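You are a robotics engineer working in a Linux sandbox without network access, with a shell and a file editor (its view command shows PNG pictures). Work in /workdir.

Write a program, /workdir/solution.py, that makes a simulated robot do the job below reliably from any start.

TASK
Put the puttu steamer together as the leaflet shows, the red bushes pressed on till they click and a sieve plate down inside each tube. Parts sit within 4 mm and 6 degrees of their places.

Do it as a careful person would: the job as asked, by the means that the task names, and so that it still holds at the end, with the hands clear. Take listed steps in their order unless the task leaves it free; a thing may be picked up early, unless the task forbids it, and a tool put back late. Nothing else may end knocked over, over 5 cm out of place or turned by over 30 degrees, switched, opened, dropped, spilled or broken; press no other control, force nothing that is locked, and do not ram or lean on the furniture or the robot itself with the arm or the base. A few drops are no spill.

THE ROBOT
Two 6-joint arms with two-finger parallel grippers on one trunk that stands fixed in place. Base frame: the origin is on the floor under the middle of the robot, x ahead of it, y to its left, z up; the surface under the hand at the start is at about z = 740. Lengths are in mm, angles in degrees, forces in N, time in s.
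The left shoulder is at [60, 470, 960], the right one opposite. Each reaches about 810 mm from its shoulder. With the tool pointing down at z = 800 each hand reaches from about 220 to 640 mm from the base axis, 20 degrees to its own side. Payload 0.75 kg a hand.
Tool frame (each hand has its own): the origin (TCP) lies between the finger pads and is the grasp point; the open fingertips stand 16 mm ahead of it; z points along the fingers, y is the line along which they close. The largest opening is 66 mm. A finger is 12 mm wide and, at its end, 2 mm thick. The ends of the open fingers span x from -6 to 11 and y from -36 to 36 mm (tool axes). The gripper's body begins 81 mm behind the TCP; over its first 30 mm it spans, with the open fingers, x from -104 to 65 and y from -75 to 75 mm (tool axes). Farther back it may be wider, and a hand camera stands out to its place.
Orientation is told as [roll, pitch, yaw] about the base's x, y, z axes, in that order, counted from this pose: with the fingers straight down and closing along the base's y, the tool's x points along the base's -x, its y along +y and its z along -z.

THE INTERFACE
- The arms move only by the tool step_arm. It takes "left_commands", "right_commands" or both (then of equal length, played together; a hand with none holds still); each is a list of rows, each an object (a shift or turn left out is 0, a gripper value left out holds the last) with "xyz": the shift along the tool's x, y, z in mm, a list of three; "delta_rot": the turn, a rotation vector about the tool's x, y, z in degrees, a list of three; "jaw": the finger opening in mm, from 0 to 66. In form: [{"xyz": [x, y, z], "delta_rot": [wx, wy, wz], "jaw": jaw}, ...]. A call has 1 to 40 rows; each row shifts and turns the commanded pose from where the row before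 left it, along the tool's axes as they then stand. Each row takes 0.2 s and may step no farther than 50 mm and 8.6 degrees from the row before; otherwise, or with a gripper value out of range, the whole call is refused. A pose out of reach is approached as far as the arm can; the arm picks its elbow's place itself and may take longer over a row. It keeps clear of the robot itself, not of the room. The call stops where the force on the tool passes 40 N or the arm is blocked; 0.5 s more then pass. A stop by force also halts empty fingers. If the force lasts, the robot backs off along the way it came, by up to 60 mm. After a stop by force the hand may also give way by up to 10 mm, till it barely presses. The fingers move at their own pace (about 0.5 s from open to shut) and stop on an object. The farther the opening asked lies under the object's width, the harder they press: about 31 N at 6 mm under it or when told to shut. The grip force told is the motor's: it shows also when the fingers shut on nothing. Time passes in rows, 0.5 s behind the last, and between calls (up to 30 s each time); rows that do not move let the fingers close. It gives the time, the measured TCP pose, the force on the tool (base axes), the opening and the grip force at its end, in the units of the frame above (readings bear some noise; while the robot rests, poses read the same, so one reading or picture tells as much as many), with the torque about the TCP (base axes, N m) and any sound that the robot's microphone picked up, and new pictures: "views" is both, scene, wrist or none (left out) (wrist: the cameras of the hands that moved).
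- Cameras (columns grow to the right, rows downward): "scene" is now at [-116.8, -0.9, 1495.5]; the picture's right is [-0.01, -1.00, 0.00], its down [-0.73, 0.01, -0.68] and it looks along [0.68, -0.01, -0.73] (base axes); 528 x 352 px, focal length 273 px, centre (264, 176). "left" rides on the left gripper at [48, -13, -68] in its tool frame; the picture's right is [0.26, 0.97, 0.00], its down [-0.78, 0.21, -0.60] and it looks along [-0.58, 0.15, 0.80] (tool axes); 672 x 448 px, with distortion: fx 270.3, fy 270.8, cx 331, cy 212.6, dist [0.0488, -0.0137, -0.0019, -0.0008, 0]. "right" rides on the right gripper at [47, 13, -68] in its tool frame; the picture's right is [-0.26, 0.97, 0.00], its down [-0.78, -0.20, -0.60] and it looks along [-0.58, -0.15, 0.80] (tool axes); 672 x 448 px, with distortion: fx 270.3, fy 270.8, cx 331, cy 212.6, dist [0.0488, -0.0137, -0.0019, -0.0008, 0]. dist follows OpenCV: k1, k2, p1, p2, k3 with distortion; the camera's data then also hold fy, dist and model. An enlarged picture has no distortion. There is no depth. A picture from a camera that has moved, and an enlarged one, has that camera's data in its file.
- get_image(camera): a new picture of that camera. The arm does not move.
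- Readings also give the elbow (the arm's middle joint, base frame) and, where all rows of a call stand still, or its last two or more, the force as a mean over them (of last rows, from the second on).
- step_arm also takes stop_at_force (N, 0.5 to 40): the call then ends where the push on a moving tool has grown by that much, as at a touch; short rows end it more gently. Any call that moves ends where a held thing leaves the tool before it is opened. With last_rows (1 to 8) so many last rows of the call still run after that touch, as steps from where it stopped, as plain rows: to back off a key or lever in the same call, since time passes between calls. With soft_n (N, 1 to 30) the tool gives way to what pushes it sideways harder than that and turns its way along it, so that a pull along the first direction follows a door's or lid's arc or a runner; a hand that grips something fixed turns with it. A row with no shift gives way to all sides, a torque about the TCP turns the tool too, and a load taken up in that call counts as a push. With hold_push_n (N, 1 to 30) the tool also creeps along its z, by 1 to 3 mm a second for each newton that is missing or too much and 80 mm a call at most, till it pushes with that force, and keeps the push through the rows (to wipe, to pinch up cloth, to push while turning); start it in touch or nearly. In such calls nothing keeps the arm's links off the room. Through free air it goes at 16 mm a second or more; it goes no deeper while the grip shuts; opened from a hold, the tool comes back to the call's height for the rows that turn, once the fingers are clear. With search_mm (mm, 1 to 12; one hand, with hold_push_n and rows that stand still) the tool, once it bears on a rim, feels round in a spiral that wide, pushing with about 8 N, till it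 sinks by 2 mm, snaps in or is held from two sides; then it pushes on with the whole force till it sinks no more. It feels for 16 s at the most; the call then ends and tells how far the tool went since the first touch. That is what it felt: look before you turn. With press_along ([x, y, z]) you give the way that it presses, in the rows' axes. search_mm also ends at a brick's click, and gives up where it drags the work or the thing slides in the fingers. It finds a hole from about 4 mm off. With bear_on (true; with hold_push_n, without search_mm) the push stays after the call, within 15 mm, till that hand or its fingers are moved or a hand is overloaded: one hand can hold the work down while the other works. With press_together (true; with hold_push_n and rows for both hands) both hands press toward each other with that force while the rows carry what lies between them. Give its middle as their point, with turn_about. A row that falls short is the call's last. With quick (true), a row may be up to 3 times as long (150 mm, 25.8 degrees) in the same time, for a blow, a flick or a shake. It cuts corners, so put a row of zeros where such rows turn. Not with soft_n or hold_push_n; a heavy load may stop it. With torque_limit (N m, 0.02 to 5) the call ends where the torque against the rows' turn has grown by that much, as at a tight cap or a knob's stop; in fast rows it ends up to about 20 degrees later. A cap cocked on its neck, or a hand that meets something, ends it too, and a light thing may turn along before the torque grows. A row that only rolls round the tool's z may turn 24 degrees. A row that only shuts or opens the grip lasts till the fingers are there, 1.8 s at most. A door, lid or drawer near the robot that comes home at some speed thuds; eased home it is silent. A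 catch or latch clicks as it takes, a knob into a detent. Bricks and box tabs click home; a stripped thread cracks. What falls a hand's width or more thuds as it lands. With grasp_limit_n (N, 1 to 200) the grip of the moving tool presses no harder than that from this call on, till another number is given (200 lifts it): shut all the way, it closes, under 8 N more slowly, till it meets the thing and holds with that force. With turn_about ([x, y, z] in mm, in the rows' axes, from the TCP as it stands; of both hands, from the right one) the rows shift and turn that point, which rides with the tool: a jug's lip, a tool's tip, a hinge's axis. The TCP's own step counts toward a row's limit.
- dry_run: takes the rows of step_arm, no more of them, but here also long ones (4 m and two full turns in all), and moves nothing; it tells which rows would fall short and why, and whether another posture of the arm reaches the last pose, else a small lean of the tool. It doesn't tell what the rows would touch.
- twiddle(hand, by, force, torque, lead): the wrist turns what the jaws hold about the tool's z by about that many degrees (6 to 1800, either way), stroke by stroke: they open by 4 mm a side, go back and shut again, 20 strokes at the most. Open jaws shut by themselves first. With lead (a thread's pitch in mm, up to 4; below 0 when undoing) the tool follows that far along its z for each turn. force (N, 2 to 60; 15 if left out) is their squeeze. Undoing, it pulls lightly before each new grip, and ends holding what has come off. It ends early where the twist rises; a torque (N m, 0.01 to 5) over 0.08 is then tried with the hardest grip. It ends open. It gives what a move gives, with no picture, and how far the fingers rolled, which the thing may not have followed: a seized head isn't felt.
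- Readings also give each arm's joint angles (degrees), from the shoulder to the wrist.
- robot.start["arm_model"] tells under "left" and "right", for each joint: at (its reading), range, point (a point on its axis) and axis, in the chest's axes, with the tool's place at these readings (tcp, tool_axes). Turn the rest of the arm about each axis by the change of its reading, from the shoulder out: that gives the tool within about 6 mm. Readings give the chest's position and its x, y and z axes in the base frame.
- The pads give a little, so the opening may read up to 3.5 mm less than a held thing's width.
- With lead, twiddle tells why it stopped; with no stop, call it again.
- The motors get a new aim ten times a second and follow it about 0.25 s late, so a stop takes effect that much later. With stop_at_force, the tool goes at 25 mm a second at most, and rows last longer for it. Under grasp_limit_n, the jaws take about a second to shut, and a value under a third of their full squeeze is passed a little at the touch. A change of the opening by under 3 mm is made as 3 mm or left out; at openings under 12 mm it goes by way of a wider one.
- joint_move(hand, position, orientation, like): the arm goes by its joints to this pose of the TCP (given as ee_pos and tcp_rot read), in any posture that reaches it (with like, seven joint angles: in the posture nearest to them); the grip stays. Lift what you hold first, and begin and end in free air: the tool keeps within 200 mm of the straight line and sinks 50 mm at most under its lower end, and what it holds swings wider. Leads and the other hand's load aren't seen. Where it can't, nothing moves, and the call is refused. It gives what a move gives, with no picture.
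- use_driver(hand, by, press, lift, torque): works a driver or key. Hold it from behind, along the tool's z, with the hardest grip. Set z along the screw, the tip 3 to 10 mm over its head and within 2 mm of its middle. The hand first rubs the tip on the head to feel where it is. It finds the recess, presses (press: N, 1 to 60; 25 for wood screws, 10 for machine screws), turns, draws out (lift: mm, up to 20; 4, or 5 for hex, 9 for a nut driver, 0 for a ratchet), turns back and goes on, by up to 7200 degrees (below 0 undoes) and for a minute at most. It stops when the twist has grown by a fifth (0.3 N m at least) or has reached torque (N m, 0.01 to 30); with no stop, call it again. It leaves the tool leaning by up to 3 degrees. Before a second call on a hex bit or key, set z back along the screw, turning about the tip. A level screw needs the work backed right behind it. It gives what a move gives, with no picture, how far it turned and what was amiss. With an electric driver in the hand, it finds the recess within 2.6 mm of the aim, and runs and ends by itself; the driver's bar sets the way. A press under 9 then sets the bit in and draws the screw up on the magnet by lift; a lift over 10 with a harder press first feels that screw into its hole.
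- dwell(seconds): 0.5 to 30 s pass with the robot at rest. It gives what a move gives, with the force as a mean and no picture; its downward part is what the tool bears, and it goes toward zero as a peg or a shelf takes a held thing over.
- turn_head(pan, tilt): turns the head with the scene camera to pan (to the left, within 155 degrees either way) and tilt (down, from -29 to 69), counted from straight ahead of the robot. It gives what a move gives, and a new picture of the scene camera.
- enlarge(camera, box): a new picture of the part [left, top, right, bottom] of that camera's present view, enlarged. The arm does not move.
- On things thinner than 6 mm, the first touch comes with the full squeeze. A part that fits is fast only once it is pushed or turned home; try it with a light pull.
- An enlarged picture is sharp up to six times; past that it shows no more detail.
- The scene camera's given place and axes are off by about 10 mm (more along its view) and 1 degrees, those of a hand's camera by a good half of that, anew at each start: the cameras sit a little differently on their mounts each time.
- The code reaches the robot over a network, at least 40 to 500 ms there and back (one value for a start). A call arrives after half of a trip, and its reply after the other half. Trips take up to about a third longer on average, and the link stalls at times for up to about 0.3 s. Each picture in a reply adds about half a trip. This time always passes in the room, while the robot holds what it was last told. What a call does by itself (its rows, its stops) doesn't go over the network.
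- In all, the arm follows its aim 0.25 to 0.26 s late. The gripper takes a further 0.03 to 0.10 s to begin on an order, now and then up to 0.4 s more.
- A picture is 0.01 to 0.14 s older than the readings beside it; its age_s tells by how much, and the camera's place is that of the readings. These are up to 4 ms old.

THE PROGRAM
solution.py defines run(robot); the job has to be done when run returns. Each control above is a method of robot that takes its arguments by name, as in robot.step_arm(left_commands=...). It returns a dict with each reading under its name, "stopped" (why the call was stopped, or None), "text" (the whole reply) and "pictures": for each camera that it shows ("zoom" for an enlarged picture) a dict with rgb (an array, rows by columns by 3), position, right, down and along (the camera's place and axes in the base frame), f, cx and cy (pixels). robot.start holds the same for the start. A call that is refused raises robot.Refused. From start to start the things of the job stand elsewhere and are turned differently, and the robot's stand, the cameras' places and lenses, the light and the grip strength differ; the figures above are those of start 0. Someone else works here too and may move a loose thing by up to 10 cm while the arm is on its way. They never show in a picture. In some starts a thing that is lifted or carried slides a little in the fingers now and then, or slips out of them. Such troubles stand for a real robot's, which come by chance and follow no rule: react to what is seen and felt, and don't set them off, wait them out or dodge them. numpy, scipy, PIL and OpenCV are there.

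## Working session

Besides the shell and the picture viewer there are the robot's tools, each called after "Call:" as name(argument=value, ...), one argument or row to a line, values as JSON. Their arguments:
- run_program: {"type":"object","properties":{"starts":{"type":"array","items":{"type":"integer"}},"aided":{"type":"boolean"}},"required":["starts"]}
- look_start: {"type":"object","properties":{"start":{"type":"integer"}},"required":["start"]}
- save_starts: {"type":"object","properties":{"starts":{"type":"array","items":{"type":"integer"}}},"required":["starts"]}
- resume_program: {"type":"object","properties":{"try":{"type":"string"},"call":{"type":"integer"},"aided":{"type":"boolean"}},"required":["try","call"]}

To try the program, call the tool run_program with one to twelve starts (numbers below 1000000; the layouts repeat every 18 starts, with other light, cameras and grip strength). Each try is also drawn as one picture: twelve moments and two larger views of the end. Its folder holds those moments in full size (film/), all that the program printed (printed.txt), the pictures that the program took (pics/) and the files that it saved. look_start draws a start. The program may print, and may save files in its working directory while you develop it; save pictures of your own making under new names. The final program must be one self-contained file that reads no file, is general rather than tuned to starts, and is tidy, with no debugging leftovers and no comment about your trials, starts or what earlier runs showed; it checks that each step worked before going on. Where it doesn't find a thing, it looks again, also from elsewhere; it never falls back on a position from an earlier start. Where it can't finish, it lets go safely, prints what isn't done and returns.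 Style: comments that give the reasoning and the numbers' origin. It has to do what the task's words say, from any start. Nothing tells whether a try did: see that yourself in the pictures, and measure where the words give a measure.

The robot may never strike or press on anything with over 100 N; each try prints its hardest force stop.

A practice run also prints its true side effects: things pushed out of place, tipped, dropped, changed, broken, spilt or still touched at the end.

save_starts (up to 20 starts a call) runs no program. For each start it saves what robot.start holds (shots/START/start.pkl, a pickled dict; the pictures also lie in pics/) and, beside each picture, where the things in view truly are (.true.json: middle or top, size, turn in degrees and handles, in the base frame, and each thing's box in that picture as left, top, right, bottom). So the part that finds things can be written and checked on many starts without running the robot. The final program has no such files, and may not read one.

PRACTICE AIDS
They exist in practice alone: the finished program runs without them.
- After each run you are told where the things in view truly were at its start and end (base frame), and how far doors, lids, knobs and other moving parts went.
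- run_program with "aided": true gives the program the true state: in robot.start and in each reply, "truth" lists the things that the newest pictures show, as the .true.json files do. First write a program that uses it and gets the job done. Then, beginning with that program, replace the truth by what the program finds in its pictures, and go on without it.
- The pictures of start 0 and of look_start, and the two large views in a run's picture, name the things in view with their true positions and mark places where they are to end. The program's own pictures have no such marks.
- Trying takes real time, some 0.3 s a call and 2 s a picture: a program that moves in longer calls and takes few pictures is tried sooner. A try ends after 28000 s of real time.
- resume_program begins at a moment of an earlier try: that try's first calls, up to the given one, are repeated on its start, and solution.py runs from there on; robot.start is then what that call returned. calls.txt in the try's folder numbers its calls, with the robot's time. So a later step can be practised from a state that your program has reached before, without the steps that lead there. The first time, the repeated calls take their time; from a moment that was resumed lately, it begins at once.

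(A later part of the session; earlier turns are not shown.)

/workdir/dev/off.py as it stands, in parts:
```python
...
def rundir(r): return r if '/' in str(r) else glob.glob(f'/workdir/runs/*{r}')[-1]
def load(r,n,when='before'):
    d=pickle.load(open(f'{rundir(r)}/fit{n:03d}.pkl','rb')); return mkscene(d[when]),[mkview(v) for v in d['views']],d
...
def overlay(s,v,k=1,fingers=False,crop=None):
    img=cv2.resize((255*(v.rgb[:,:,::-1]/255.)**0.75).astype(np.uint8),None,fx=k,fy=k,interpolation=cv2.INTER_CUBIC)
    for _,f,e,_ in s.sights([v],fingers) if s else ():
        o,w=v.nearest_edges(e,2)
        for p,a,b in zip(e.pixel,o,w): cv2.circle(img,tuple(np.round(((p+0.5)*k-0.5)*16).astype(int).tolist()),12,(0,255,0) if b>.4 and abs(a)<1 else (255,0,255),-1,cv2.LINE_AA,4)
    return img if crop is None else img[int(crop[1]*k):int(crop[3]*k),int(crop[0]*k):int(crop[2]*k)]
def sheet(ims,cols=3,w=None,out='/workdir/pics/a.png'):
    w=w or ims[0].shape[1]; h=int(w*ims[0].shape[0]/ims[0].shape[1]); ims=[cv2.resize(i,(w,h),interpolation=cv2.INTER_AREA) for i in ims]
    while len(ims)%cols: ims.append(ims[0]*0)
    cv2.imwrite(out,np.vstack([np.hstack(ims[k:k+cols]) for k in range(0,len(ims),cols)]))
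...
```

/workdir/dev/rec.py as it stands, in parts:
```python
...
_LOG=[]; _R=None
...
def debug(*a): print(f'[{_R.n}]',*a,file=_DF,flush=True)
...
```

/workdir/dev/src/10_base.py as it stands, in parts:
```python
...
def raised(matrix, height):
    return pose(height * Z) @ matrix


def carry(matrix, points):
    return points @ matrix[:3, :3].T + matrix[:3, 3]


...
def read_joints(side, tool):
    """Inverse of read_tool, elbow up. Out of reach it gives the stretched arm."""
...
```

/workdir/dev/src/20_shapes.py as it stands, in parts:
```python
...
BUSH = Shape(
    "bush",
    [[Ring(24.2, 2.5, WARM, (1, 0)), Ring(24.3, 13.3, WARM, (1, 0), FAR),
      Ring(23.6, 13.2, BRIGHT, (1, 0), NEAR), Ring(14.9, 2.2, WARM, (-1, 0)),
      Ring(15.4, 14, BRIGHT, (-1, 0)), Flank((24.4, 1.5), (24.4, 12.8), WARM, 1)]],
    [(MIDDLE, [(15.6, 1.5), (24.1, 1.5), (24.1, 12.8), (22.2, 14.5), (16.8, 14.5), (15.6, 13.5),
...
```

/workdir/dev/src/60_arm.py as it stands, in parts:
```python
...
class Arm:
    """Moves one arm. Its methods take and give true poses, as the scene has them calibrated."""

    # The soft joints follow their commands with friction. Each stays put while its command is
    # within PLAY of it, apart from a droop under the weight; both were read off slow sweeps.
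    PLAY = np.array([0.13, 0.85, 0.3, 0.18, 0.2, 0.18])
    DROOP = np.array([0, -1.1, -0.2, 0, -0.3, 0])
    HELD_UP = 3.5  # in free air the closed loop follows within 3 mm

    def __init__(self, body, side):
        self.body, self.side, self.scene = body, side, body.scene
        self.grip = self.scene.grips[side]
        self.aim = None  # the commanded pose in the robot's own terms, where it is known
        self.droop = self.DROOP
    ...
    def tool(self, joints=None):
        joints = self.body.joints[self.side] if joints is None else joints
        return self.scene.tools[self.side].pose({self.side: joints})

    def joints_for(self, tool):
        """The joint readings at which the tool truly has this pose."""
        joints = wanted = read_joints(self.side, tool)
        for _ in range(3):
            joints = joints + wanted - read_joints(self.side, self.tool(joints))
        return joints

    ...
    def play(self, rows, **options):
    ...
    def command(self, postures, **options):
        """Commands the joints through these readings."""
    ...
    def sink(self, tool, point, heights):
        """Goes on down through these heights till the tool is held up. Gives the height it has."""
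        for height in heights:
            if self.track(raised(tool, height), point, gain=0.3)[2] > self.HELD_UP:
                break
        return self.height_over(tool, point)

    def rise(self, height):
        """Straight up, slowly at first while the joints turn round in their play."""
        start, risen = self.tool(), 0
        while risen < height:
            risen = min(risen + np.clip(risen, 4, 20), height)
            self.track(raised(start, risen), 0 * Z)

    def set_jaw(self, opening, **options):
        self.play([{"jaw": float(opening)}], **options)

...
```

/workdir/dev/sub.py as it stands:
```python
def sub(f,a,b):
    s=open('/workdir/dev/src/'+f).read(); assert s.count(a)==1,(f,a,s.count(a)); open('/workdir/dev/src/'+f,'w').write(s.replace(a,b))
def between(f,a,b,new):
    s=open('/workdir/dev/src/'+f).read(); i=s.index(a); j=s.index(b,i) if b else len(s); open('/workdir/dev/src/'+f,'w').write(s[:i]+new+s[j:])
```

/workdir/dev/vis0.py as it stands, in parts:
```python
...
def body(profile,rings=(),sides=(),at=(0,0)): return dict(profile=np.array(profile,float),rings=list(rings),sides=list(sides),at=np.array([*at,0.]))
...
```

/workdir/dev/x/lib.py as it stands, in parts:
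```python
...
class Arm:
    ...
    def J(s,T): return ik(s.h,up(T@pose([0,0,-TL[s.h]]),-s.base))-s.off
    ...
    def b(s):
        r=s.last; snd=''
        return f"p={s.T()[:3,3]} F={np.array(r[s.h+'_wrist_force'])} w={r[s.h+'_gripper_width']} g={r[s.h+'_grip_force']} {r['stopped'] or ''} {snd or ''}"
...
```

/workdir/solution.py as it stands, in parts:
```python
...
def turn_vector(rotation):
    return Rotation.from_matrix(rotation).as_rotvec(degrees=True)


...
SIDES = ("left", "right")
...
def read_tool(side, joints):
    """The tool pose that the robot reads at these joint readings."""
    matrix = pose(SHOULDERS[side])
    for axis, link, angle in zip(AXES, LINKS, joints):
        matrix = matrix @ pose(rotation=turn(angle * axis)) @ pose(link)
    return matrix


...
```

```bash
cd /workdir/dev; cat src/70_survey.py src/80_hands.py src/90_run.py; cat rec.py build.sh off.py sub.py
```

```text
# ---------------------------------------------------------------------------- finding the parts

TABLE_BOX = (190, 800, -620, 680)  # what either arm can reach of the table
SURE = 0.6  # the share of its edges that a part has to show to count as found


def is_free(scene, shape, position, joints, only=None):
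    """Whether that shape could stand there, among the things that are known to be on the table."""
    for thing in scene.of(only) if only else scene.things:
        offset = carry(inverse(thing.pose(joints)), position)
        if thing.shape is LEAFLET:
            # Its drawings look like parts that stand behind it.
            if offset[0] > -15 and abs(offset[1]) < BOARD_WIDTH / 2 + 15:
                return False
        elif thing.parent is None and np.hypot(*offset[:2]) < 0.9 * (
                size_of(thing.shape)[0] + size_of(shape)[0]):
            return False
    return True


def detect(scene, view, box, spread):
    """Adds to the scene those missing parts that the view shows standing in the box."""
    step = 4 if view.camera == "scene" else 2.5  # in either about 2 px, the edge maps' leeway
    eye, found = scene.cameras[view.camera].pose(view.joints)[:3, 3], []
    for shape in scene.missing():
        round_shape = shape._replace(patches=[one for one in shape.patches if one[0].at == MIDDLE])
        for share, place in scene.scan(view, round_shape, box, step, yaws=[0])[:30]:
            x, y = place[:2, 3]
            if share > 0.6 * SURE:
                closer = scene.scan(view, shape, (x - 6, x + 6, y - 6, y + 6), 1)
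                found += [(share, shape, place) for share, place in closer[:1] if share > SURE]
    # The surest first: one part's edges may pass for another's, on its place or behind it.
    for share, shape, place in sorted(found, key=lambda one: -one[0]):
        top = carry(place, size_of(shape)[1] * (shape is not SIEVE) * Z[None])
        if (shape in scene.missing() and is_free(scene, shape, place[:3, 3], view.joints)
                and not scene.hidden(view.joints, view.jaws, eye, top)[0]):
            debug("detect", view.camera, shape.name, round(float(share), 2), place[:2, 3].round())
            Thing(scene, shape, place, on_table(spread, yaw=5 * (shape is LID)))


def survey(body):
    """Finds leaflet and parts with the head camera, which is not yet calibrated."""
    for arm in body.arms.values():
        arm.park()
    overview, = body.look(scene=None)
    _, place = body.scene.scan(overview, LEAFLET, (450, 830, -400, 600), 8)[0]
    Thing(body.scene, LEAFLET, place, on_table(30, yaw=5))
    view = body.table_view()
    detect(body.scene, view, TABLE_BOX, spread=30)
    return view


def seek_by_hand(body):
    """Sweeps the table with the hand cameras till no part is missing, beginning with the strip
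    that the deck hides from the head."""
    for x, y in product((230, 400, 570), (570, 400, 230, 60, -110, -280, -450)):
        if not body.scene.missing():
            break
        arm = body.arms["left" if y > 0 else "right"]
        body.arms[other_side(arm.side)].park()
        if arm.face(np.array(list(product((x - 25, x + 25), (y - 60, y + 60), [TABLE + 10]))), 330):
            view, = body.look(**{arm.side: None})
            detect(body.scene, view, (max(x - 110, TABLE_BOX[0]), x + 110, y - 120, y + 120), spread=4)
            body.scene.fit([view])


def calibration_poses(arm, count):
    """Poses from which the hand camera has several parts in sight, with the joints as far apart
    as may be, so that the error of each can be told from the others'."""
    parts = np.array([thing.pose()[:3, 3] + 30 * Z for thing in arm.scene.things
                      if thing.shape is not LEAFLET])
    planner, lens, options = arm.planner(), arm.body.lenses[arm.side], []
    for target, distance, swing, tilt in product(parts, (240, 380), (-110, -50, 0, 50, 110),
                                                 (-30, -5, 25)):
        tool = arm.viewpoint(target, distance, swing, tilt)
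        seen = carry(inverse(tool @ arm.scene.cameras[arm.side].local), parts)
        pixels = lens.project(seen)
        # The fingers fill the lower half of the picture, and far parts tell little.
        sights = (lens.inside(pixels) & (pixels[:, 1] < lens.centre[1]) & (seen[:, 2] > 0)
                  & (np.linalg.norm(seen, axis=1) < 520)).sum()
        if sights >= 3 and planner.clear(tool, 55, slack=-8):  # the arm may yet be 40 mm off
            options.append((sights, tool, arm.joints_for(tool) * (3, 2, 2, 1.5, 1.5, 0.7)))
    chosen = [max(options, key=lambda option: option[0])]
    while len(chosen) < count:
        chosen.append(max(options, key=lambda option: min(option[0], 6) ** 0.5 * min(
            np.linalg.norm(option[2] - other[2]) for other in chosen)))
    return [tool for _, tool, _ in chosen]


def calibrate(body, table_view):
    scene, views = body.scene, [table_view]
    start = scene.snapshot()
    scene.fit(views, search=False)
    for side, arm in body.arms.items():
        arm.set_jaw(OPEN)
        for tool in calibration_poses(arm, 10):
            arm.travel(tool, margin=50)
            views += body.look(**{side: None})
            scene.fit(views[-1:], fingers=True)
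        arm.park()
    # The first views were weighed while the estimate was still far off; weigh all once more.
    return scene.fit(views, search=False, fingers=True, since=start)


# -------------------------------------------------------------------------- taking and placing

# height: where on its axis a part is taken, by the point pad along the tool's z. width: what the
# jaws read then. opening: for coming and going. force: the squeeze, light where it would squash.
# seat: its foot's height over that of the part it sits on. entry: how far over that it meets it.
Handling = namedtuple("Handling", "height pad width opening force seat entry")
HANDLING = {"lid": Handling(31, 4, 19.5, 40, 200, 72, 8),
            "bush": Handling(11, 9, 45, 60, 6, 10.4, 17),
            "tube": Handling(109, 4, 54.6, 66, 200, 0, 15),
            "sieve": Handling(107, 9, 11.5, 26, 200, 18, 107),
            "cap": Handling(33, 9, 17.1, 36, 200, 115, 10)}
PAD_X = 3.0  # the fingers' middle lies this far beside the tool's axis
TILTS = (0, 12, 24, 35, 45, 54)
Stance = namedtuple("Stance", "cost yaw")


def pad_of(shape):
    return np.array([PAD_X, 0, HANDLING[shape.name].pad])


def planned_hold(shape, tilt):
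    """A part's pose in the tool frame when it is taken with that tilt."""
    return pose(pad_of(shape)) @ inverse(tool_at(HANDLING[shape.name].height * Z, 0, tilt))


def tool_for(place, hold, yaw):
    """The tool pose of that yaw that has the held part at place; the parts are round."""
    spin = yaw - angles_of(place @ inverse(hold))[0]
    return place @ pose(rotation=turn(spin * Z)) @ inverse(hold)


def best_stance(planner, place, hold, rise):
    """The yaw with which the hand best gets to place, and rise up from there."""
    best = Stance(np.inf, None)
    toward = bearing(place[:3, 3] - SHOULDERS[planner.arm.side])
    for swing in sorted(range(-165, 166, 15), key=abs):
        cost = (swing / 100) ** 2
        if cost > best.cost:
            break
        tool = tool_for(place, hold, toward + swing)
        gaps = planner.gaps_over(tool, (0, rise / 2, rise))
        if gaps is not None and gaps.min() > 0:
            # The arm strays by about 2 mm, and by more the more it is stretched.
            cost += (4 * np.exp(-gaps / 4)).sum() + 30 * np.exp(-gaps / 1.2).sum()
            cost += (max(65 - planner.arm.joints_for(tool)[2], 0) / 25) ** 2
            best = min(best, Stance(cost, toward + swing))
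    return best


def stance_costs(arm, part, place, entry):
    """For each tilt, what it costs the arm to take or leave the part at place."""
    planner = arm.planner(HANDLING[part.shape.name].opening, without=[part])
    return np.array([best_stance(planner, place, planned_hold(part.shape, tilt), entry + 55).cost
                     + ((tilt - 10) / 35) ** 2 for tilt in TILTS])


def free_spots(scene, part, joints, homes):
    """Places on the table for a part, each with the room around it. They lie among the homes,
    the places where parts stood at first, as the table's edges are not known."""
    outline = cv2.convexHull(np.float32(homes))
    others = [(thing.pose(joints)[:2, 3], size_of(thing.shape)[0]) for thing in scene.things
              if thing.parent is None and thing is not part and thing.shape is not LEAFLET]
    for spot in product(range(270, 720, 30), range(-450, 600, 30)):
        place = pose((*spot, TABLE))
        room = min(np.linalg.norm(spot - at) - radius for at, radius in others) - size_of(part.shape)[0]
        if (room > 25 and cv2.pointPolygonTest(outline, spot, False) > 0
                and is_free(scene, LID, place[:3, 3], joints, only=LEAFLET)):
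            yield room, place


def choose_route(body, part, seat, homes):
    """The first leg of the part's best way to its seat, as (arm, tilt, place). A part is left with
    the tilt it was taken with. If no arm can do both, one leaves it on the table for the other."""
    entry, arms = HANDLING[part.shape.name].entry, list(body.arms.values())
    takes = [stance_costs(arm, part, part.pose(), 15) for arm in arms]
    leaves = [stance_costs(arm, part, seat, entry) for arm in arms]
    routes = [(cost, arm, tilt, None) for arm, take, leave in zip(arms, takes, leaves)
              for tilt, cost in zip(TILTS, take + leave)]
    detour = 5  # the price of one more taking and leaving
    first, second = np.argmin(np.min(takes, axis=1)), np.argmin(np.min(leaves, axis=1))
    if min(route[0] for route in routes) > takes[first].min() + leaves[second].min() + detour:
        def worth(spot):
            reach = max(np.linalg.norm((spot[1][:3, 3] - SHOULDERS[arms[n].side])[:2])
                        for n in (first, second))
            return min(spot[0], 70) - 0.5 * max(reach - 540, 0)
        for _, place in sorted(free_spots(body.scene, part, body.joints, homes), key=worth)[-6:]:
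            onward = (stance_costs(arms[second], part, place, 15) + leaves[second]).min() + detour
            costs = takes[first] + stance_costs(arms[first], part, place, 15) + onward
            routes += [(cost, arms[first], tilt, place) for tilt, cost in zip(TILTS, costs)]
    cost, *leg = min(routes, key=lambda route: route[0])
    debug("route", part.shape.name, part.pose()[:2, 3].round(), round(cost, 1), leg[0].side, leg[1],
          None if leg[2] is None else leg[2][:2, 3])
    if cost == np.inf:
        raise Trouble(f"neither arm can bring the {part.shape.name} to its place")
    return leg


def hover_over(arm, tool, lowest):
    """Goes over a tool pose, as low as the arm may travel; gives that height."""
    planner = arm.planner()
    height = next((height for height in np.arange(lowest, lowest + 160, 12)
                   if planner.clear(raised(tool, height), planner.margins(22), slack=5)), lowest)
    arm.travel(raised(tool, height))
    return height


def inspect(body, arm, part, around):
    """Measures anew what the arm's camera shows, and the head's around a place. Gives the share of
    the part's edges that showed."""
    scene = body.scene
    # What the arm's errors do beyond their model, and how a held part may slide and swing.
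    scene.loosen(scene.tools[arm.side], (0.4, 0.4, 0.4, 0.1, 0.1, 0.1))
    if arm.held:
        scene.loosen(arm.grip, (2, 0.5, 2, 1, 4, 2))
    corners = around[:3, 3] + np.array(list(product((-70, 70), (-90, 90), (-10, 150))))
    counts = scene.fit(body.look(**{arm.side: None, "scene": corners}))
    shown, matched = counts.get(part, (0, 0))
    trace("inspect", body, part, counts)
    return matched / max(shown, 15)


def take(body, arm, part, tilt):
    scene, handling = body.scene, HANDLING[part.shape.name]
    hold, pad = planned_hold(part.shape, tilt), pad_of(part.shape)
    yaw = best_stance(arm.planner(handling.opening, without=[part]), part.pose(), hold, 70).yaw
    arm.set_jaw(OPEN)
    entry = size_of(part.shape)[1] - handling.height + 16 - handling.pad  # fingertips at its top
    hover_over(arm, tool_for(part.pose(), hold, yaw), entry + 35)
    scene.loosen(part, on_table(3, yaw=3 * (part.shape is LID)))
    if inspect(body, arm, part, part.pose()) < SURE:
        raise Trouble(f"the {part.shape.name} is not where it was")
    tool = tool_for(part.pose(), hold, yaw)
    arm.set_jaw(handling.opening)
    height = arm.close_in(tool, pad, entry + 3, within=1.5)
    if arm.sink(tool, pad, np.linspace(height, 0, int(height / 3) + 2)[1:]) > 3.5:
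        raise Trouble(f"the fingers met something over the {part.shape.name}")
    arm.set_jaw(0, grasp_limit_n=handling.force)
    debug("width", body.jaws[arm.side], "off", carry(inverse(arm.tool()), carry(tool, pad)) - pad)
    if abs(body.jaws[arm.side] - handling.width) > 3.5:
        raise Trouble(f"the fingers missed the {part.shape.name}")
    # The closing fingers bring the part to their middle.
    held = inverse(arm.tool() @ pose(pad)) @ part.pose()
    held[1, 3] -= carry(held, handling.height * Z)[1]
    scene.put(arm.grip, scene.tools[arm.side], pose(pad), (1, 0.7, 1, 0.5, 1, 1))
    scene.put(part, arm.grip, held, (0, 0, 0, 0, 0, 3 * (part.shape is LID)))
    arm.held = part
    arm.rise(45)
    inspect(body, arm, part, part.pose(body.joints))


def leave(body, arm, base, local):
    """Sets the held part down at a pose relative to base, or on the table for None."""
    scene, part = body.scene, arm.held
    handling = HANDLING[part.shape.name]
    entry = handling.entry if base else 4

    def place():
        return base.pose() @ local if base else local

    planner = arm.planner(handling.opening, loaded=False)
    yaw = best_stance(planner, place(), arm.in_hand(), entry + 55).yaw
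    if yaw is None:
        raise Trouble(f"the {arm.side} arm cannot set the {part.shape.name} down as it holds it")
    hover_over(arm, tool_for(place(), arm.in_hand(), yaw), entry + 35)
    if inspect(body, arm, part, place()) < 0.0:
        raise Trouble(f"the {part.shape.name} is not seen in the hand")
    tool, foot = tool_for(place(), arm.in_hand(), yaw), arm.in_hand()[:3, 3]
    height = arm.close_in(tool, foot, entry + 4, within=0.7 if base else 2)
    heights = np.r_[np.arange(height - 2.5, entry - 8, -2.5), np.arange(entry - 14, 6, -8),
                    np.arange(min(entry - 9, 6), -9, -2.5)]
    height = arm.sink(tool, foot, heights)
    debug("rests at", round(height, 1))
    if part.shape is BUSH and base:
        arm.set_jaw(0, grasp_limit_n=200)
        for deeper in range(4, 25, 3):
            arm.track(raised(tool, height - deeper), foot, (0, 0, 0))
    resting = inverse(place()) @ part.pose(body.joints)
    arm.set_jaw(handling.opening)
    arm.held = None
    spread = (1.5, 1.5, 3, 1, 1, 2 * (part.shape is LID)) if base else on_table(2)
    scene.put(part, base, local @ pose(rotation=turn(bearing(resting[:, 0]) * Z)), spread)
    arm.rise(50)
    inspect(body, arm, part, place())
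    debug("sits", (inverse(local) @ part.local)[:3, 3], round(lean_of(part.pose()), 1))


def fit_part(body, shape, base, at, homes):
    scene = body.scene
    local = pose((*at, HANDLING[shape.name].seat))
    part = min((thing for thing in scene.of(shape) if thing.parent is None),
               key=lambda thing: np.linalg.norm(thing.pose()[:2, 3] - base.pose()[:2, 3]))
    while part.parent is None:
        for arm in body.arms.values():
            if arm.side == "right":
                arm.park()
        arm, tilt, spot = choose_route(body, part, base.pose() @ local, homes)
        body.arms[other_side(arm.side)].park()
        take(body, arm, part, tilt)
        if spot is None:
            leave(body, arm, base, local)
        else:
            leave(body, arm, None, spot)
    return part


def run(robot):
    body = Body(robot)
    scene = body.scene
    view = survey(body)
    calibrate(body, view)
    seek_by_hand(body)
    homes = [thing.pose()[:2, 3] for thing in scene.things if thing.shape is not LEAFLET]
    lid = fit_part(body, LID, scene.of(POT)[0], MIDDLE, homes)
    nozzles = sorted(NOZZLES, key=lambda at: -np.linalg.norm(carry(lid.pose(), np.r_[at, 0]) - SHOULDERS["left"]))
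    bushes = [fit_part(body, BUSH, lid, at, homes) for at in nozzles]
    tubes = [fit_part(body, TUBE, bush, MIDDLE, homes) for bush in bushes]
    sieves = [fit_part(body, SIEVE, tube, MIDDLE, homes) for tube in tubes]
    caps = [fit_part(body, CAP, tube, MIDDLE, homes) for tube in tubes]
    report(body)


# ---- dev recorder
import pickle as _pk, time as _time
np.set_printoptions(precision=2,suppress=True,linewidth=200)
_LOG=[]; _R=None
class _Proxy:
    def __init__(s,r): s.r=r; s.start=r.start; s.Refused=r.Refused; s.n=0; s.truth=[]; s.t=0; s.tag=''; s.f=open('replies.txt','w')
    def __getattr__(s,name):
        def f(**k):
            s.n+=1; r=getattr(s.r,name)(**k); s.t=r.get('time_s',s.t)
            if r.get('truth'): s.truth=r['truth']; _LOG.append(('truth',s.n,r['truth']))
            import re
            for l in r['text'].split('\n'):
                if name not in('enlarge','get_image') and l and not re.match(r"(time_s|left_|right_|chest|head pan|left joints|right joints)",l): debug('>>',l[:300])
            if 'left_ee_pos' in r: s.last=r; s.f.write(f"{s.n} {name} t={s.t} "+' '.join(f"{h[0]}:{r[h+'_ee_pos']} F{r[h+'_wrist_force']} w{r[h+'_gripper_width']} g{r[h+'_grip_force']}" for h in SIDES)+'\n'); s.f.flush()
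            return r
        return f
_init=View.__init__
def _vinit(s,picture,*a):
    _init(s,picture,*a); s.n=_R.n if _R else 0
    s.png=cv2.imencode('.png',picture['rgb'],[cv2.IMWRITE_PNG_COMPRESSION,1])[1].tobytes(); s.meta={k:v for k,v in picture.items() if k!='rgb'}
View.__init__=_vinit
def _dump_view(v): return dict(png=v.png,meta=v.meta,camera=v.camera,joints=v.joints,jaws=v.jaws,n=v.n)
def _dump_scene(s):
    ix={id(f):i for i,f in enumerate(s.frames)}
    return dict(frames=[(ix.get(id(f.parent)),f.local,f.shape.name if isinstance(f,Thing) else None,f in s.things) for f in s.frames],cov=s.covariance.astype(np.float64).copy())
_fit=Scene.fit; _NF=[0]
def _sfit(s,views,search=True,fingers=False,since=None,**k):
    before=_dump_scene(s); t=_time.process_time(); out=_fit(s,views,search,fingers,since,**k)
    if _R:
        _NF[0]+=1; _pk.dump(dict(before=before,after=_dump_scene(s),views=[_dump_view(v) for v in views],args=(search,fingers,since),n=_R.n,truth=_R.truth),open(f'fit{_NF[0]:03d}.pkl','wb'))
        if _VERB: print(f'  fit{_NF[0]} n={_R.n} cpu={_time.process_time()-t:.1f}',' '.join(f"{getattr(getattr(f,'shape',0),'name','tip')}:{c[1]/c[0]:.2f}/{c[0]:.0f}" for f,c in out.items()))
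    return out
Scene.fit=_sfit; _VERB=False
_TN={'steamer pot':'pot','nozzle lid':'lid','rubber bush':'bush','puttu tube':'tube','sieve plate':'sieve','vented cap':'cap','leaflet':'leaflet'}
_DF=open('debug.txt','w'); _TF=open('track.txt','w')
def debug(*a): print(f'[{_R.n}]',*a,file=_DF,flush=True)
def trace(kind,*a):
    if kind=='track':
        arm,tool,point,before,wanted,posture=a; due=carry(tool,point); e=carry(arm.tool(),point)-due; ac=unit(np.cross(Z,due-SHOULDERS[arm.side])); rad=np.cross(ac,Z); e=np.array([e@rad,e@ac,e[2]])
        _LOG.append(('track',_R.n,arm.side,tool,point,e,before,wanted,read_joints(arm.side,arm.aim),arm.body.joints[arm.side],arm.droop,_R.tag))
        print(f"[{_R.n}]    z={due[2]:.1f} e",np.round(e,1),'droop',arm.droop,'F',_R.last[arm.side+'_wrist_force'][2],'w',arm.body.jaws[arm.side],file=_TF,flush=True)
    if kind=='inspect':
        body,part,counts=a; pot=body.scene.of(POT)[0]
        def rel(t):
            e,x=_err(body,t); g=_err(body,pot)[0]
            if g is not None: _G[0]=g
            return '' if e is None else f"err{np.round(e-_G[0],1)} true tilt {x.get('tilt')} foot {x.get('foot_top_z')}"
        debug(f'fit{_NF[0]}',part.shape.name,rel(part),f"lean {lean_of(part.pose(body.joints)):.1f} z {part.pose(body.joints)[2,3]:.1f}",'|',' '.join(f"{'*'*(f is part)}{f.shape.name}:{c[1]/c[0]:.2f}/{c[0]:.0f}" for f,c in counts.items() if f is part or c[1]/c[0]<0.5))
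_G=[0]
def _err(body,t):
    P=t.pose(body.joints); c=carry(P,size_of(t.shape)[1]/2*Z); T=[x for x in _R.truth if _TN.get(x['name'])==t.shape.name]
    if not T: return None,None
    x=min(T,key=lambda x:np.linalg.norm(c-x['centre'])); return c-x['centre'],x
def report(body):
    for a in body.arms.values(): a.park()
    _R.get_image(camera='scene')
    debug('missing',[s.name for s in body.scene.missing()],'errs',' '.join(f"{t.shape.name}{np.round(_err(body,t)[0],1)}" for t in body.scene.things if t.shape is not LEAFLET and _err(body,t)[0] is not None))
    for h in SIDES: debug(h,'tool',body.scene.tools[h].local[:3,3]-LINKS[5],'cam',body.scene.cameras[h].local[:3,3])
_run=run
def run(robot):
    global _R
    _R=_Proxy(robot); t=_time.process_time()
    try: _run(_R)
    except Exception as e:
        import traceback; debug(traceback.format_exc()); print('EXC',repr(e))
    finally: _pk.dump(_LOG,open('log.pkl','wb')); print('cpu',round(_time.process_time()-t),'calls',_R.n)
#!/bin/bash
# build.sh [dev] : joins the modules into solution.py
cd /workdir/dev; cat src/*.py > ../solution.py
if [ "$1" = dev ]; then cat rec.py >> ../solution.py; fi
python3 -c "import ast;ast.parse(open('/workdir/solution.py').read())"
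"""offline tools: load recorded fits, draw overlays"""
import glob,pickle,sys,os
exec(''.join(open(f).read() for f in sorted(glob.glob('/workdir/dev/src/*.py'))))
def debug(*a): print(*a)
def trace(*a): pass
np.set_printoptions(precision=2,suppress=True,linewidth=200)
SH={s.name:s for s in(POT,LID,BUSH,TUBE,SIEVE,CAP,LEAFLET)}
TN={'steamer pot':'pot','nozzle lid':'lid','rubber bush':'bush','puttu tube':'tube','sieve plate':'sieve','vented cap':'cap','leaflet':'leaflet'}
def mkview(d):
    rgb=cv2.imdecode(np.frombuffer(d['png'],np.uint8),1); v=View({**d['meta'],'rgb':rgb},d['camera'],d['joints'],d['jaws']); v.rgb=rgb; v.n=d['n']; return v
def mkscene(d):
    s=Scene(np.eye(4),{h:np.eye(4) for h in SIDES})
    for p,l,name,live in d['frames'][len(s.frames):]:
        t=Thing(s,SH[name],l,np.zeros(6))
        if not live: s.things.remove(t)
    for f,(p,l,name,live) in zip(s.frames,d['frames']): f.parent=None if p is None else s.frames[p]; f.local=l
    s.covariance=d['cov'].copy(); return s
def rundir(r): return r if '/' in str(r) else glob.glob(f'/workdir/runs/*{r}')[-1]
def load(r,n,when='before'):
    d=pickle.load(open(f'{rundir(r)}/fit{n:03d}.pkl','rb')); return mkscene(d[when]),[mkview(v) for v in d['views']],d
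def nfits(r): return len(glob.glob(rundir(r)+'/fit*.pkl'))
def overlay(s,v,k=1,fingers=False,crop=None):
    img=cv2.resize((255*(v.rgb[:,:,::-1]/255.)**0.75).astype(np.uint8),None,fx=k,fy=k,interpolation=cv2.INTER_CUBIC)
    for _,f,e,_ in s.sights([v],fingers) if s else ():
        o,w=v.nearest_edges(e,2)
        for p,a,b in zip(e.pixel,o,w): cv2.circle(img,tuple(np.round(((p+0.5)*k-0.5)*16).astype(int).tolist()),12,(0,255,0) if b>.4 and abs(a)<1 else (255,0,255),-1,cv2.LINE_AA,4)
    return img if crop is None else img[int(crop[1]*k):int(crop[3]*k),int(crop[0]*k):int(crop[2]*k)]
def sheet(ims,cols=3,w=None,out='/workdir/pics/a.png'):
    w=w or ims[0].shape[1]; h=int(w*ims[0].shape[0]/ims[0].shape[1]); ims=[cv2.resize(i,(w,h),interpolation=cv2.INTER_AREA) for i in ims]
    while len(ims)%cols: ims.append(ims[0]*0)
    cv2.imwrite(out,np.vstack([np.hstack(ims[k:k+cols]) for k in range(0,len(ims),cols)]))
def truth0(r):
    T={}
    for e in pickle.load(open(rundir(r)+'/log.pkl','rb')):
        if e[0]=='truth':
            for t in e[2]: T.setdefault((TN.get(t['name']),tuple(t['centre'])),t)
    return T
def cs(c): return ' '.join(f"{getattr(getattr(f,'shape',0),'name','tip')}:{c[1]/c[0]:.2f}/{c[0]:.0f}" for f,c in c.items())
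def sub(f,a,b):
    s=open('/workdir/dev/src/'+f).read(); assert s.count(a)==1,(f,a,s.count(a)); open('/workdir/dev/src/'+f,'w').write(s.replace(a,b))
def between(f,a,b,new):
    s=open('/workdir/dev/src/'+f).read(); i=s.index(a); j=s.index(b,i) if b else len(s); open('/workdir/dev/src/'+f,'w').write(s[:i]+new+s[j:])
```

```bash
cd /workdir/dev; cat ../runs/019_start0/debug.txt | cut -c1-260 | tail -50; cat > t1.py <<'E'
from off import *
ims=[]
for n in (26,27,28):
    s,vs,d=load('019_start0',n,'after')
    for v in vs: ims.append(cv2.resize(overlay(s,v,1),(672,448)))
sheet(ims,2)
E
python3 t1.py; ls ../runs/019_start0
```

```text
[151]    z=836.3 rad 2.7 tan -0.8 z 4.2 spin [-0.99 -0.57 -0.14] trim [ 3.52 -4.76 11.03] F 0.0 w 18.9
[152]    z=832.6 rad 1.8 tan 1.0 z 3.3 spin [-1.   -0.57 -0.06] trim [ 4.7  -5.63 13.67] F -1.9 w 18.9
[153]    z=830.1 rad 0.2 tan 1.5 z 0.9 spin [-0.72 -0.58  0.  ] trim [ 5.27 -5.38 14.41] F -1.4 w 18.9
[154]    z=828.1 rad -0.4 tan 0.4 z -0.6 spin [-0.65 -0.64  0.04] trim [ 5.23 -5.06 13.92] F -1.6 w 18.9
[155]    z=826.1 rad -1.4 tan 0.5 z 1.4 spin [-0.03 -0.11  0.16] trim [ 4.73 -4.06 15.07] F -0.9 w 18.9
[156]    z=824.1 rad 0.1 tan 0.4 z 2.5 spin [-0.27 -0.28  0.24] trim [ 4.91 -4.02 17.1 ] F -1.6 w 18.9
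[157]    z=822.1 rad 0.5 tan 0.2 z 1.0 spin [-0.27 -0.28  0.23] trim [ 5.22 -4.28 17.92] F -1.2 w 18.9
[158]    z=819.6 rad 0.8 tan 0.3 z -1.3 spin [-0.27 -0.27  0.22] trim [ 5.45 -4.49 17.92] F -1.0 w 18.9
[159]    z=817.1 rad -0.2 tan 0.1 z -3.9 spin [-0.03 -0.09  0.19] trim [ 5.42 -4.42 17.92] F -0.7 w 18.9
[160]    z=814.6 rad -0.7 tan -0.4 z -6.1 spin [0.07 0.11 0.22] trim [ 5.21 -4.25 17.92] F -0.6 w 18.9
[160] rests at 8.6
[162]    rise 25: rad -8.0 tan -0.1 z 6.4
[163]    rise 50: rad -6.6 tan -0.4 z 31.9
[167] fit29 lid err[ 0.6 -0.3 -0.4] true tilt 0 foot [812.0, 856.0] lean 0.1 z 811.6 | *lid:0.90/318
[167] sits [ 0.57 -0.28 -0.4 ] 0.1
[167] route bush [268.  49.] 11.8 left 24 None
[173] fit30 bush err[0.4 0.3 0.5] true tilt 0 foot [740.0, 755.0] lean 0.2 z 740.0 | *bush:0.82/322
[175]    z=791.9 rad 1.8 tan -0.8 z -1.7 spin [-0.44 -0.3   0.17] trim [ 0.38 -1.46  1.64] F 1.8 w 59.8
[176]    z=783.8 rad 2.0 tan 0.4 z 1.9 spin [-0.68 -0.47 -0.12] trim [ 1.22 -2.84  3.2 ] F 1.9 w 59.8
[177]    z=778.2 rad 1.0 tan 0.2 z -0.2 spin [-0.48 -0.25 -0.18] trim [ 1.67 -3.54  3.06] F 2.7 w 59.8
[178]    z=774.2 rad 1.5 tan 0.5 z 1.1 spin [-0.54 -0.27  0.31] trim [ 2.41 -4.55  3.96] F 3.0 w 59.8
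[179]    z=771.5 rad 1.5 tan 0.3 z 1.6 spin [-0.48 -0.3   0.18] trim [ 3.03 -5.55  5.21] F 0.9 w 59.8
[180]    z=769.5 rad 0.7 tan 0.4 z 0.8 spin [-0.57 -0.25  0.08] trim [ 3.39 -5.95  5.84] F 1.9 w 59.8
[181]    z=767.5 rad -1.8 tan 1.0 z -1.6 spin [ 0.1  -0.1   0.26] trim [ 3.11 -4.44  4.55] F 1.8 w 59.8
[182]    z=765.5 rad -2.8 tan 0.5 z -1.8 spin [0.36 0.18 0.18] trim [ 2.29 -2.34  3.11] F 2.7 w 59.8
[183]    z=763.5 rad -1.7 tan -0.3 z -1.5 spin [ 0.28  0.33 -0.3 ] trim [ 1.56 -1.15  1.9 ] F 2.6 w 59.8
[184]    z=763.1 rad 0.5 tan 0.2 z 0.7 spin [ 0.23  0.36 -0.44] trim [ 1.82 -1.48  2.42] F 1.7 w 59.8
[185]    z=760.7 rad 1.6 tan 0.6 z 1.5 spin [0.19 0.33 0.07] trim [ 2.22 -1.99  2.42] F 2.1 w 59.8
[186]    z=758.2 rad 2.9 tan 0.9 z 1.7 spin [-0.02  0.04  0.21] trim [ 2.88 -2.94  2.42] F 1.3 w 59.8
[187]    z=755.8 rad 3.1 tan 1.0 z 2.3 spin [-0.21 -0.05  0.28] trim [ 3.6  -3.96  2.42] F 1.6 w 59.8
[188]    z=753.4 rad 2.4 tan 0.9 z 2.2 spin [-0.27 -0.11  0.31] trim [ 4.17 -4.73  2.42] F 2.4 w 59.8
[189]    z=751.0 rad 2.4 tan 0.8 z 1.8 spin [-0.28 -0.1   0.29] trim [ 4.73 -5.5   2.42] F 2.6 w 59.8
[190] width 44.6 off [-1.03 -0.59 -1.44]
[191]    rise 22: rad -6.2 tan -0.8 z 18.6
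[192]    rise 45: rad -8.9 tan -2.3 z 39.1
[196] fit31 bush err[ 0.3  0.4 -1.2] true tilt 2 foot [779.0, 797.0] lean 3.2 z 779.3 | *bush:0.48/314
[196] Traceback (most recent call last):
  File "solution.py", line 1442, in run
    try: _run(_R)
         ~~~~^^^^
  File "solution.py", line 1371, in run
    bushes = [fit_part(body, BUSH, lid, at, homes) for at in nozzles]
              ~~~~~~~~^^^^^^^^^^^^^^^^^^^^^^^^^^^^
  File "solution.py", line 1356, in fit_part
    leave(body, arm, base, local)
    ~~~~~^^^^^^^^^^^^^^^^^^^^^^^^
  File "solution.py", line 1319, in leave
    raise Trouble(f"the {arm.side} arm cannot set the {part.shape.name} down as it holds it")
<run_path>.Trouble: the left arm cannot set the bush down as it holds it

calls.txt
debug.txt
film
film.png
fit001.pkl
fit002.pkl
fit003.pkl
fit004.pkl
fit005.pkl
fit006.pkl
fit007.pkl
fit008.pkl
fit009.pkl
fit010.pkl
fit011.pkl
fit012.pkl
fit013.pkl
fit014.pkl
fit015.pkl
fit016.pkl
fit017.pkl
fit018.pkl
fit019.pkl
fit020.pkl
fit021.pkl
fit022.pkl
fit023.pkl
fit024.pkl
fit025.pkl
fit026.pkl
fit027.pkl
fit028.pkl
fit029.pkl
fit030.pkl
fit031.pkl
log.pkl
pics
printed.txt
replies.txt
solution.py
```

View /workdir/pics/a.png

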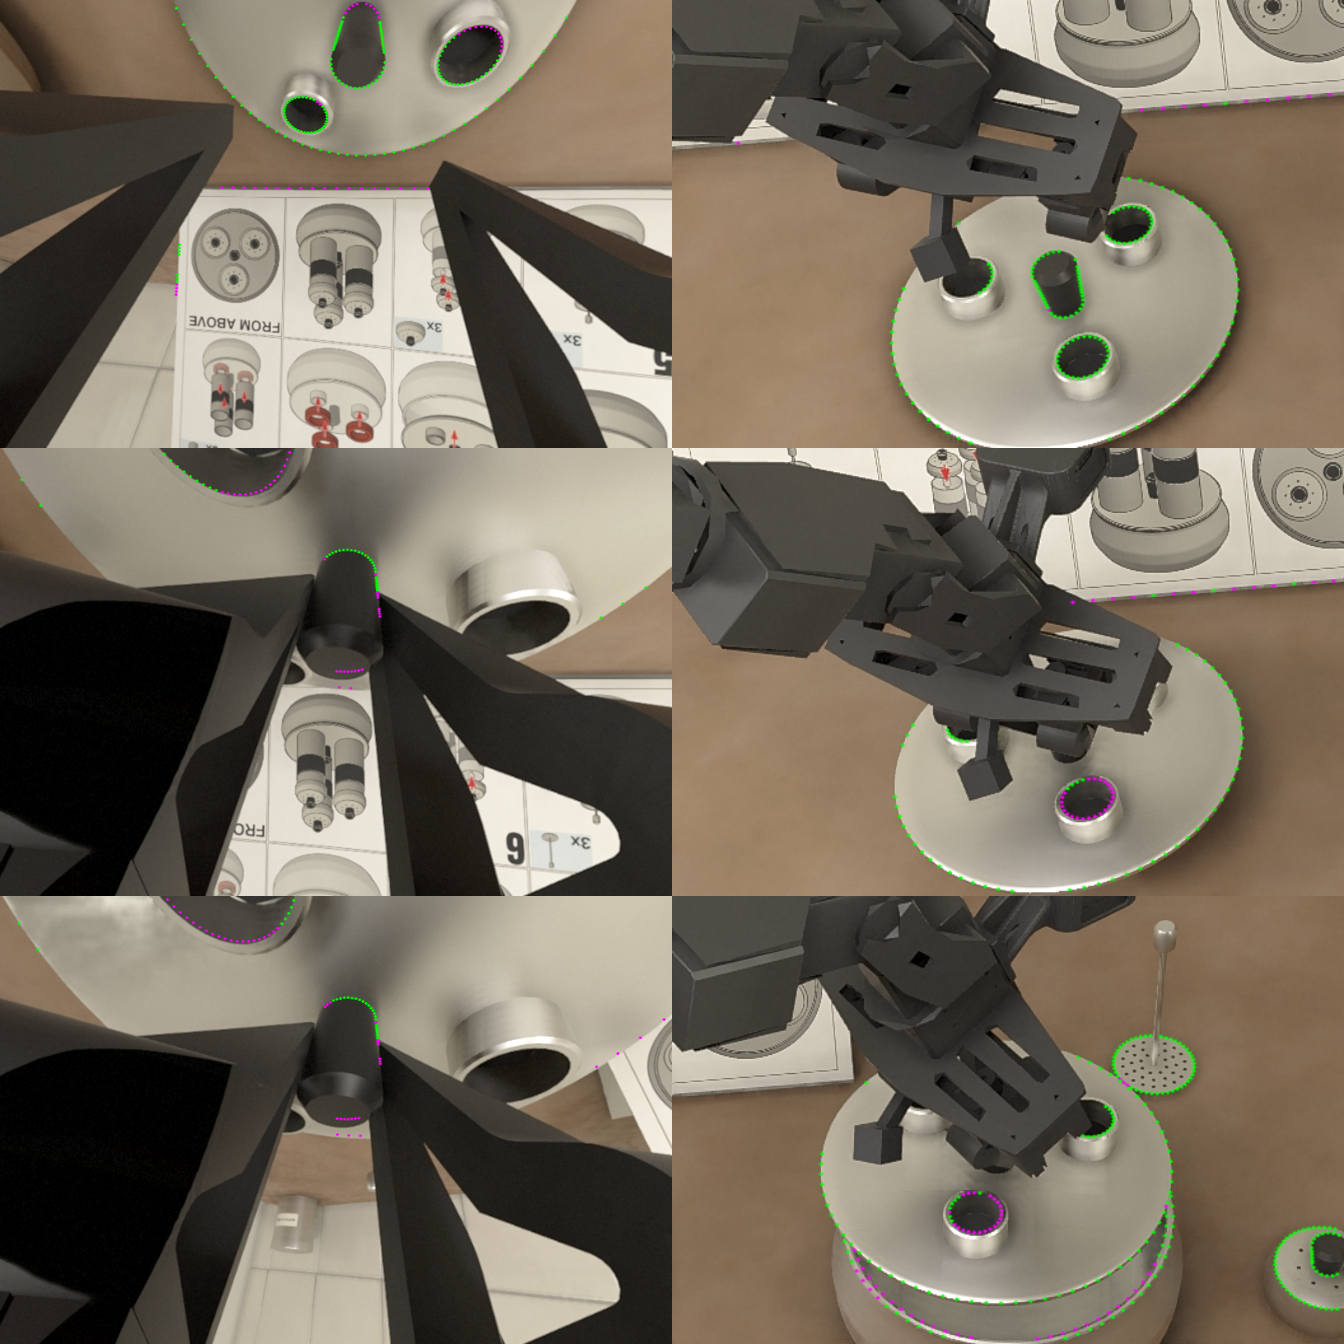

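```bash
cd /workdir/dev; cat > k2.py <<'E'
from off import *
import re
def jac(side,q):
    T=read_tool(side,q); J=[]
    for i in range(6):
        d=np.zeros(6); d[i]=0.01; U=read_tool(side,q+d)
        J.append(np.r_[(U[:3,3]-T[:3,3])/1000,np.radians(turn_vector(U[:3,:3]@T[:3,:3].T))]/np.radians(0.01))
    return np.array(J).T
for r in sys.argv[1:]:
    L=[e for e in pickle.load(open(rundir(r)+'/log.pkl','rb')) if e[0]=='track']
    F={}
    for l in open(rundir(r)+'/replies.txt'):
        m=re.findall(r'F\[([^\]]*)\]',l); F[int(l.split()[0])]=dict(zip(SIDES,[np.array(eval(x)) for x in m]))
    for side in SIDES:
        A=[];b=[]
        for e in L:
            if e[2]!=side: continue
            aim,q=e[8],e[9]; Ji=np.linalg.inv(jac(side,q)).T[:3]
            A.append(np.c_[Ji*np.radians(q-aim),Ji]); b.append(F[e[1]][side])
        if not A: continue
        A=np.vstack(A);b=np.concatenate(b); x=np.linalg.lstsq(A,b,rcond=None)[0]
        print(r,side,len(b),'K',x[:6].round(1),'bias',x[6:].round(2),'res',np.std(b-A@x).round(2),np.std(b).round(2))
E
python3 k2.py 021_start1 021_start3 021_start4; grep -l . ../runs/*/solution.py | head -30; ls x; sed -n 1,60p x/lib.py
```

```text
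021_start1 left 540 K [ 21.5  44.4  80.4 -23.  -14.3   2.4] bias [ 0.02 -0.52 -0.43 -0.01  0.24  0.02] res 1.29 2.37
021_start3 left 549 K [ 8.2 45.8 63.3  0.6 14.7 -1. ] bias [ 0.04 -0.57 -0.37 -0.03  0.05 -0.06] res 1.21 2.04
021_start4 left 573 K [ 34.   38.4  75.9 -14.6 -63.2  -1.5] bias [ 0.11 -0.85 -0.8  -0.01  0.07 -0.1 ] res 1.78 3.16
../runs/003_start0/solution.py
../runs/004_start0/solution.py
../runs/005_start0/solution.py
../runs/006_start0/solution.py
../runs/006_start3/solution.py
../runs/006_start6/solution.py
../runs/007_start0/solution.py
../runs/007_start3/solution.py
../runs/008_start0/solution.py
../runs/009_start0/solution.py
../runs/010_start0/solution.py
../runs/011_start0/solution.py
../runs/012_start0/solution.py
../runs/013_start0/solution.py
../runs/014_start0/solution.py
../runs/015_start0/solution.py
../runs/017_start0/solution.py
../runs/018_start0/solution.py
../runs/018_start1/solution.py
../runs/018_start2/solution.py
../runs/018_start3/solution.py
../runs/018_start4/solution.py
../runs/018_start5/solution.py
../runs/019_start0/solution.py
../runs/020_start0/solution.py
../runs/021_start1/solution.py
../runs/021_start3/solution.py
../runs/021_start4/solution.py
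a1.py
lib.py
sid.py
import numpy as np, cv2, pickle, re
from scipy.spatial.transform import Rotation
np.set_printoptions(precision=1,suppress=True,linewidth=170)
SHOULDER={'left':np.array([60.,470,960]),'right':np.array([60.,-470,960])}
DOWN=np.diag([-1.,1,-1])
def ry(d): c,s=np.cos(np.radians(d)),np.sin(np.radians(d)); return np.array([[c,0,s],[0,1,0],[-s,0,c]])
def rz(d): c,s=np.cos(np.radians(d)),np.sin(np.radians(d)); return np.array([[c,-s,0],[s,c,0],[0,0,1]])
def pose(p=(0,0,0),R=np.eye(3)): T=np.eye(4); T[:3,:3]=R; T[:3,3]=p; return T
def fk(h,q):
    A=rz(-q[0]); F=A@ry(q[1]+q[2]); R=F@rz(-q[3])@ry(q[4])@rz(-q[5])
    return pose(SHOULDER[h]+A@ry(q[1])@[59.5,0,300]+300*F[:,2]+199.75*R[:,2],R)
def ik(h,T):
    w=T[:3,3]-199.75*T[:3,2]-SHOULDER[h]; U=np.hypot(59.5,300); d=np.linalg.norm(w)
    if d>U+300: return None
    a=np.degrees(np.arccos((U*U+d*d-9e4)/(2*U*d))); b=np.degrees(np.arccos((9e4+d*d-U*U)/(600*d))); e=np.degrees(np.arctan2(np.hypot(w[0],w[1]),w[2]))
    q0=-np.degrees(np.arctan2(w[1],w[0])); q1=e-a-np.degrees(np.arctan2(59.5,300)); q2=e+b-q1
    W=(rz(-q0)@ry(e+b)).T@T[:3,:3]
    return np.array([q0,q1,q2,-np.degrees(np.arctan2(W[1,2],W[0,2])),np.degrees(np.arccos(W[2,2])),-np.degrees(np.arctan2(W[2,1],-W[2,0]))])
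def aim(p,yaw,tilt): return pose(p,rz(yaw)@ry(-tilt)@DOWN)
def radial(h,p): return np.degrees(np.arctan2(p[1]-SHOULDER[h][1],p[0]-SHOULDER[h][0]))
def up(T,d): T=T.copy(); T[:3,3]+=(0,0,d) if np.isscalar(d) else d; return T
def readpose(r,h): return pose(r[h+'_ee_pos'],Rotation.from_euler('xyz',r[h+'_tcp_rot'],degrees=True).as_matrix()@DOWN)
CAL={'right':np.array([-0.26,0.38,0.14,-0.22,-0.75,-4.05,-0.2,1.77,5.69,0.55,0.42,0,-2.48,2.16,3.24]),'left':np.array([-1.8,-1.11,1.13,5.85,-1.2,-2.65,-11.85,1.08,5.48,0.11,0.15,0,-0.39,4.04,1.87])}
TL={'left':3.7,'right':0.}
class Arm:
    def __init__(s,robot,h):
        s.r,s.h=robot,h; s.off=CAL[h][:6]; s.base=CAL[h][12:]; s.take(robot.start); s.cmd=s.q.copy(); s.edge=np.array([[-.17,-2,-.8,-.15,-.15,-.15],[.17,-.3,.1,.15,.15,.15]])
    def take(s,r):
        s.last=r; s.q=ik(s.h,readpose(r,s.h))
        for l in r['text'].split('\n'):
            if not re.match(r"(time_s|left_|right_|chest|head pan|left joints|right joints)",l): print('   >>',l[:400])
    def T(s): return up(fk(s.h,s.q+s.off),s.base)@pose([0,0,TL[s.h]])
    def J(s,T): return ik(s.h,up(T@pose([0,0,-TL[s.h]]),-s.base))-s.off
    def anchor(s,q=None):
        q=s.q if q is None else q; T=fk(s.h,q)
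        s.take(s.r.joint_move(hand=s.h,position=T[:3,3].tolist(),orientation=Rotation.from_matrix(T[:3,:3]@DOWN).as_euler('xyz',degrees=True).tolist(),like=np.insert(q,2,0).tolist())); s.cmd=q.copy()
    def rows(s,rows,**k): s.take(s.r.step_arm(**{s.h+'_commands':rows},**k)); return s.last
    def go(s,q,step=30,hold=1,**k):
        A,B=fk(s.h,s.cmd),fk(s.h,q); d=np.linalg.norm(A[:3,3]-B[:3,3]); n=int(max(1,np.ceil(1.3*d/step),np.ceil(np.abs(q-s.cmd).sum()/8))); rows=[]; q0=s.q.copy()
        for i in range(n):
            B=fk(s.h,s.cmd+(q-s.cmd)*(i+1)/n); D=np.linalg.inv(A)@B; A=B
            rows.append({'xyz':D[:3,3].tolist(),'delta_rot':Rotation.from_matrix(D[:3,:3]).as_rotvec(degrees=True).tolist()})
        rows+=[{}]*hold
        for i in range(0,len(rows),40): s.rows(rows[i:i+40],**k)
        s.cmd=q.copy(); return q0
    def learn(s,q0):
        r=np.hypot(*(fk(s.h,s.q)[:2,3]-SHOULDER[s.h][:2])); B=np.array([.34,.72+.2*(1.5+r/85),.9,.3,.3,.3]); e=s.cmd-s.q; d=s.q-q0
        for i in range(6):
            if d[i]>.25: s.edge[:,i]=e[i]-B[i],e[i]
            elif d[i]<-.25: s.edge[:,i]=e[i],e[i]+B[i]
    def fine(s,T,step=10,learn=True,**k):
        q=s.J(T); d=q-s.q; c=np.where(d>0,q+s.edge[1],q+s.edge[0]); c=np.where(np.abs(d)<.04,s.cmd,c)
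        q0=s.go(c,step=step,**k)
        if learn: s.learn(q0)
        open('log.txt','a').write(f'{s.h} d={np.round(s.q-q0,2).tolist()} e={np.round(s.cmd-s.q,2).tolist()} err={s.T()[:3,3]-T[:3,3]}\n')
        return s.T()[:3,3]-T[:3,3]
    def line(s,T,n=3,step=30,**k):
        A=s.T()
        for i in range(n): s.fine(up(T,(A[:3,3]-T[:3,3])*(1-(i+1)/n)),step=step,hold=0,**k)
    def jaw(s,w,**k): return s.rows([{'jaw':w}],**k)
```

```bash
cd /workdir/dev; cat > e1.py <<'E'
from sub import *
sub('60_arm.py',"np.array([0.13, 0.85, 0.3, 0.18, 0.2, 0.18])","np.array([0.13, 0.95, 0.35, 0.15, 0.2, 0.15])")
sub('80_hands.py',"gaps.min() > 0:","gaps.min() > -2:")
between('80_hands.py',"    if part.shape is BUSH and base:","    resting =",'''    if part.shape is BUSH and base:
        _MODE[0] += 1
        kept = arm.droop
        if _MODE[0] == 1:
            arm.set_jaw(0, grasp_limit_n=200)
            for deeper in range(4, 50, 4):
                r = arm.command([arm.joints_for(raised(tool, height - deeper))] * 2)
                wrench(arm, tool, foot, r)
                if 'click' in r['text']: break
        if _MODE[0] == 2:
            arm.set_jaw(0, grasp_limit_n=200)
            for force in (8, 16, 28):
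                r = arm.play([{}] * 8, hold_push_n=force, press_along=(-Z @ arm.tool()[:3, :3]).tolist())
                wrench(arm, tool, foot, r)
                if 'click' in r['text']: break
            arm.aim = None
        if _MODE[0] == 3:
            arm.set_jaw(handling.opening)
            arm.rise(25)
            arm.set_jaw(38)
            arm.sink(tool, foot, np.arange(24, 0, -2.5))
            for force in (8, 16, 28):
                r = arm.play([{}] * 8, hold_push_n=force, press_along=(-Z @ arm.tool()[:3, :3]).tolist())
                wrench(arm, tool, foot, r)
                if 'click' in r['text']: break
            arm.aim = None
        arm.droop = arm.DROOP
        wrench(arm, tool, foot, arm.command([body.joints[arm.side]] * 2))
''')
E
python3 e1.py; cat >> rec.py <<'E'
_MODE=[0]
def wrench(arm,tool,point,r):
    s=arm.side; _LOG.append(('wrench',_R.n,s,None if arm.aim is None else read_joints(s,arm.aim),arm.body.joints[s],r[s+'_wrist_force'],r[s+'_torque']))
    debug('press e',np.round(carry(arm.tool(),point)-carry(tool,point),1),'rot',np.round(turn_vector(arm.tool()[:3,:3]@tool[:3,:3].T),1),'F',r[s+'_wrist_force'],'T',r[s+'_torque'],'w',arm.body.jaws[s],[k for k in r if not k.startswith(('left','right','chest','head','time'))] if _MODE[0]==2 else '')
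E
./build.sh dev
```

```text
(no output)
```

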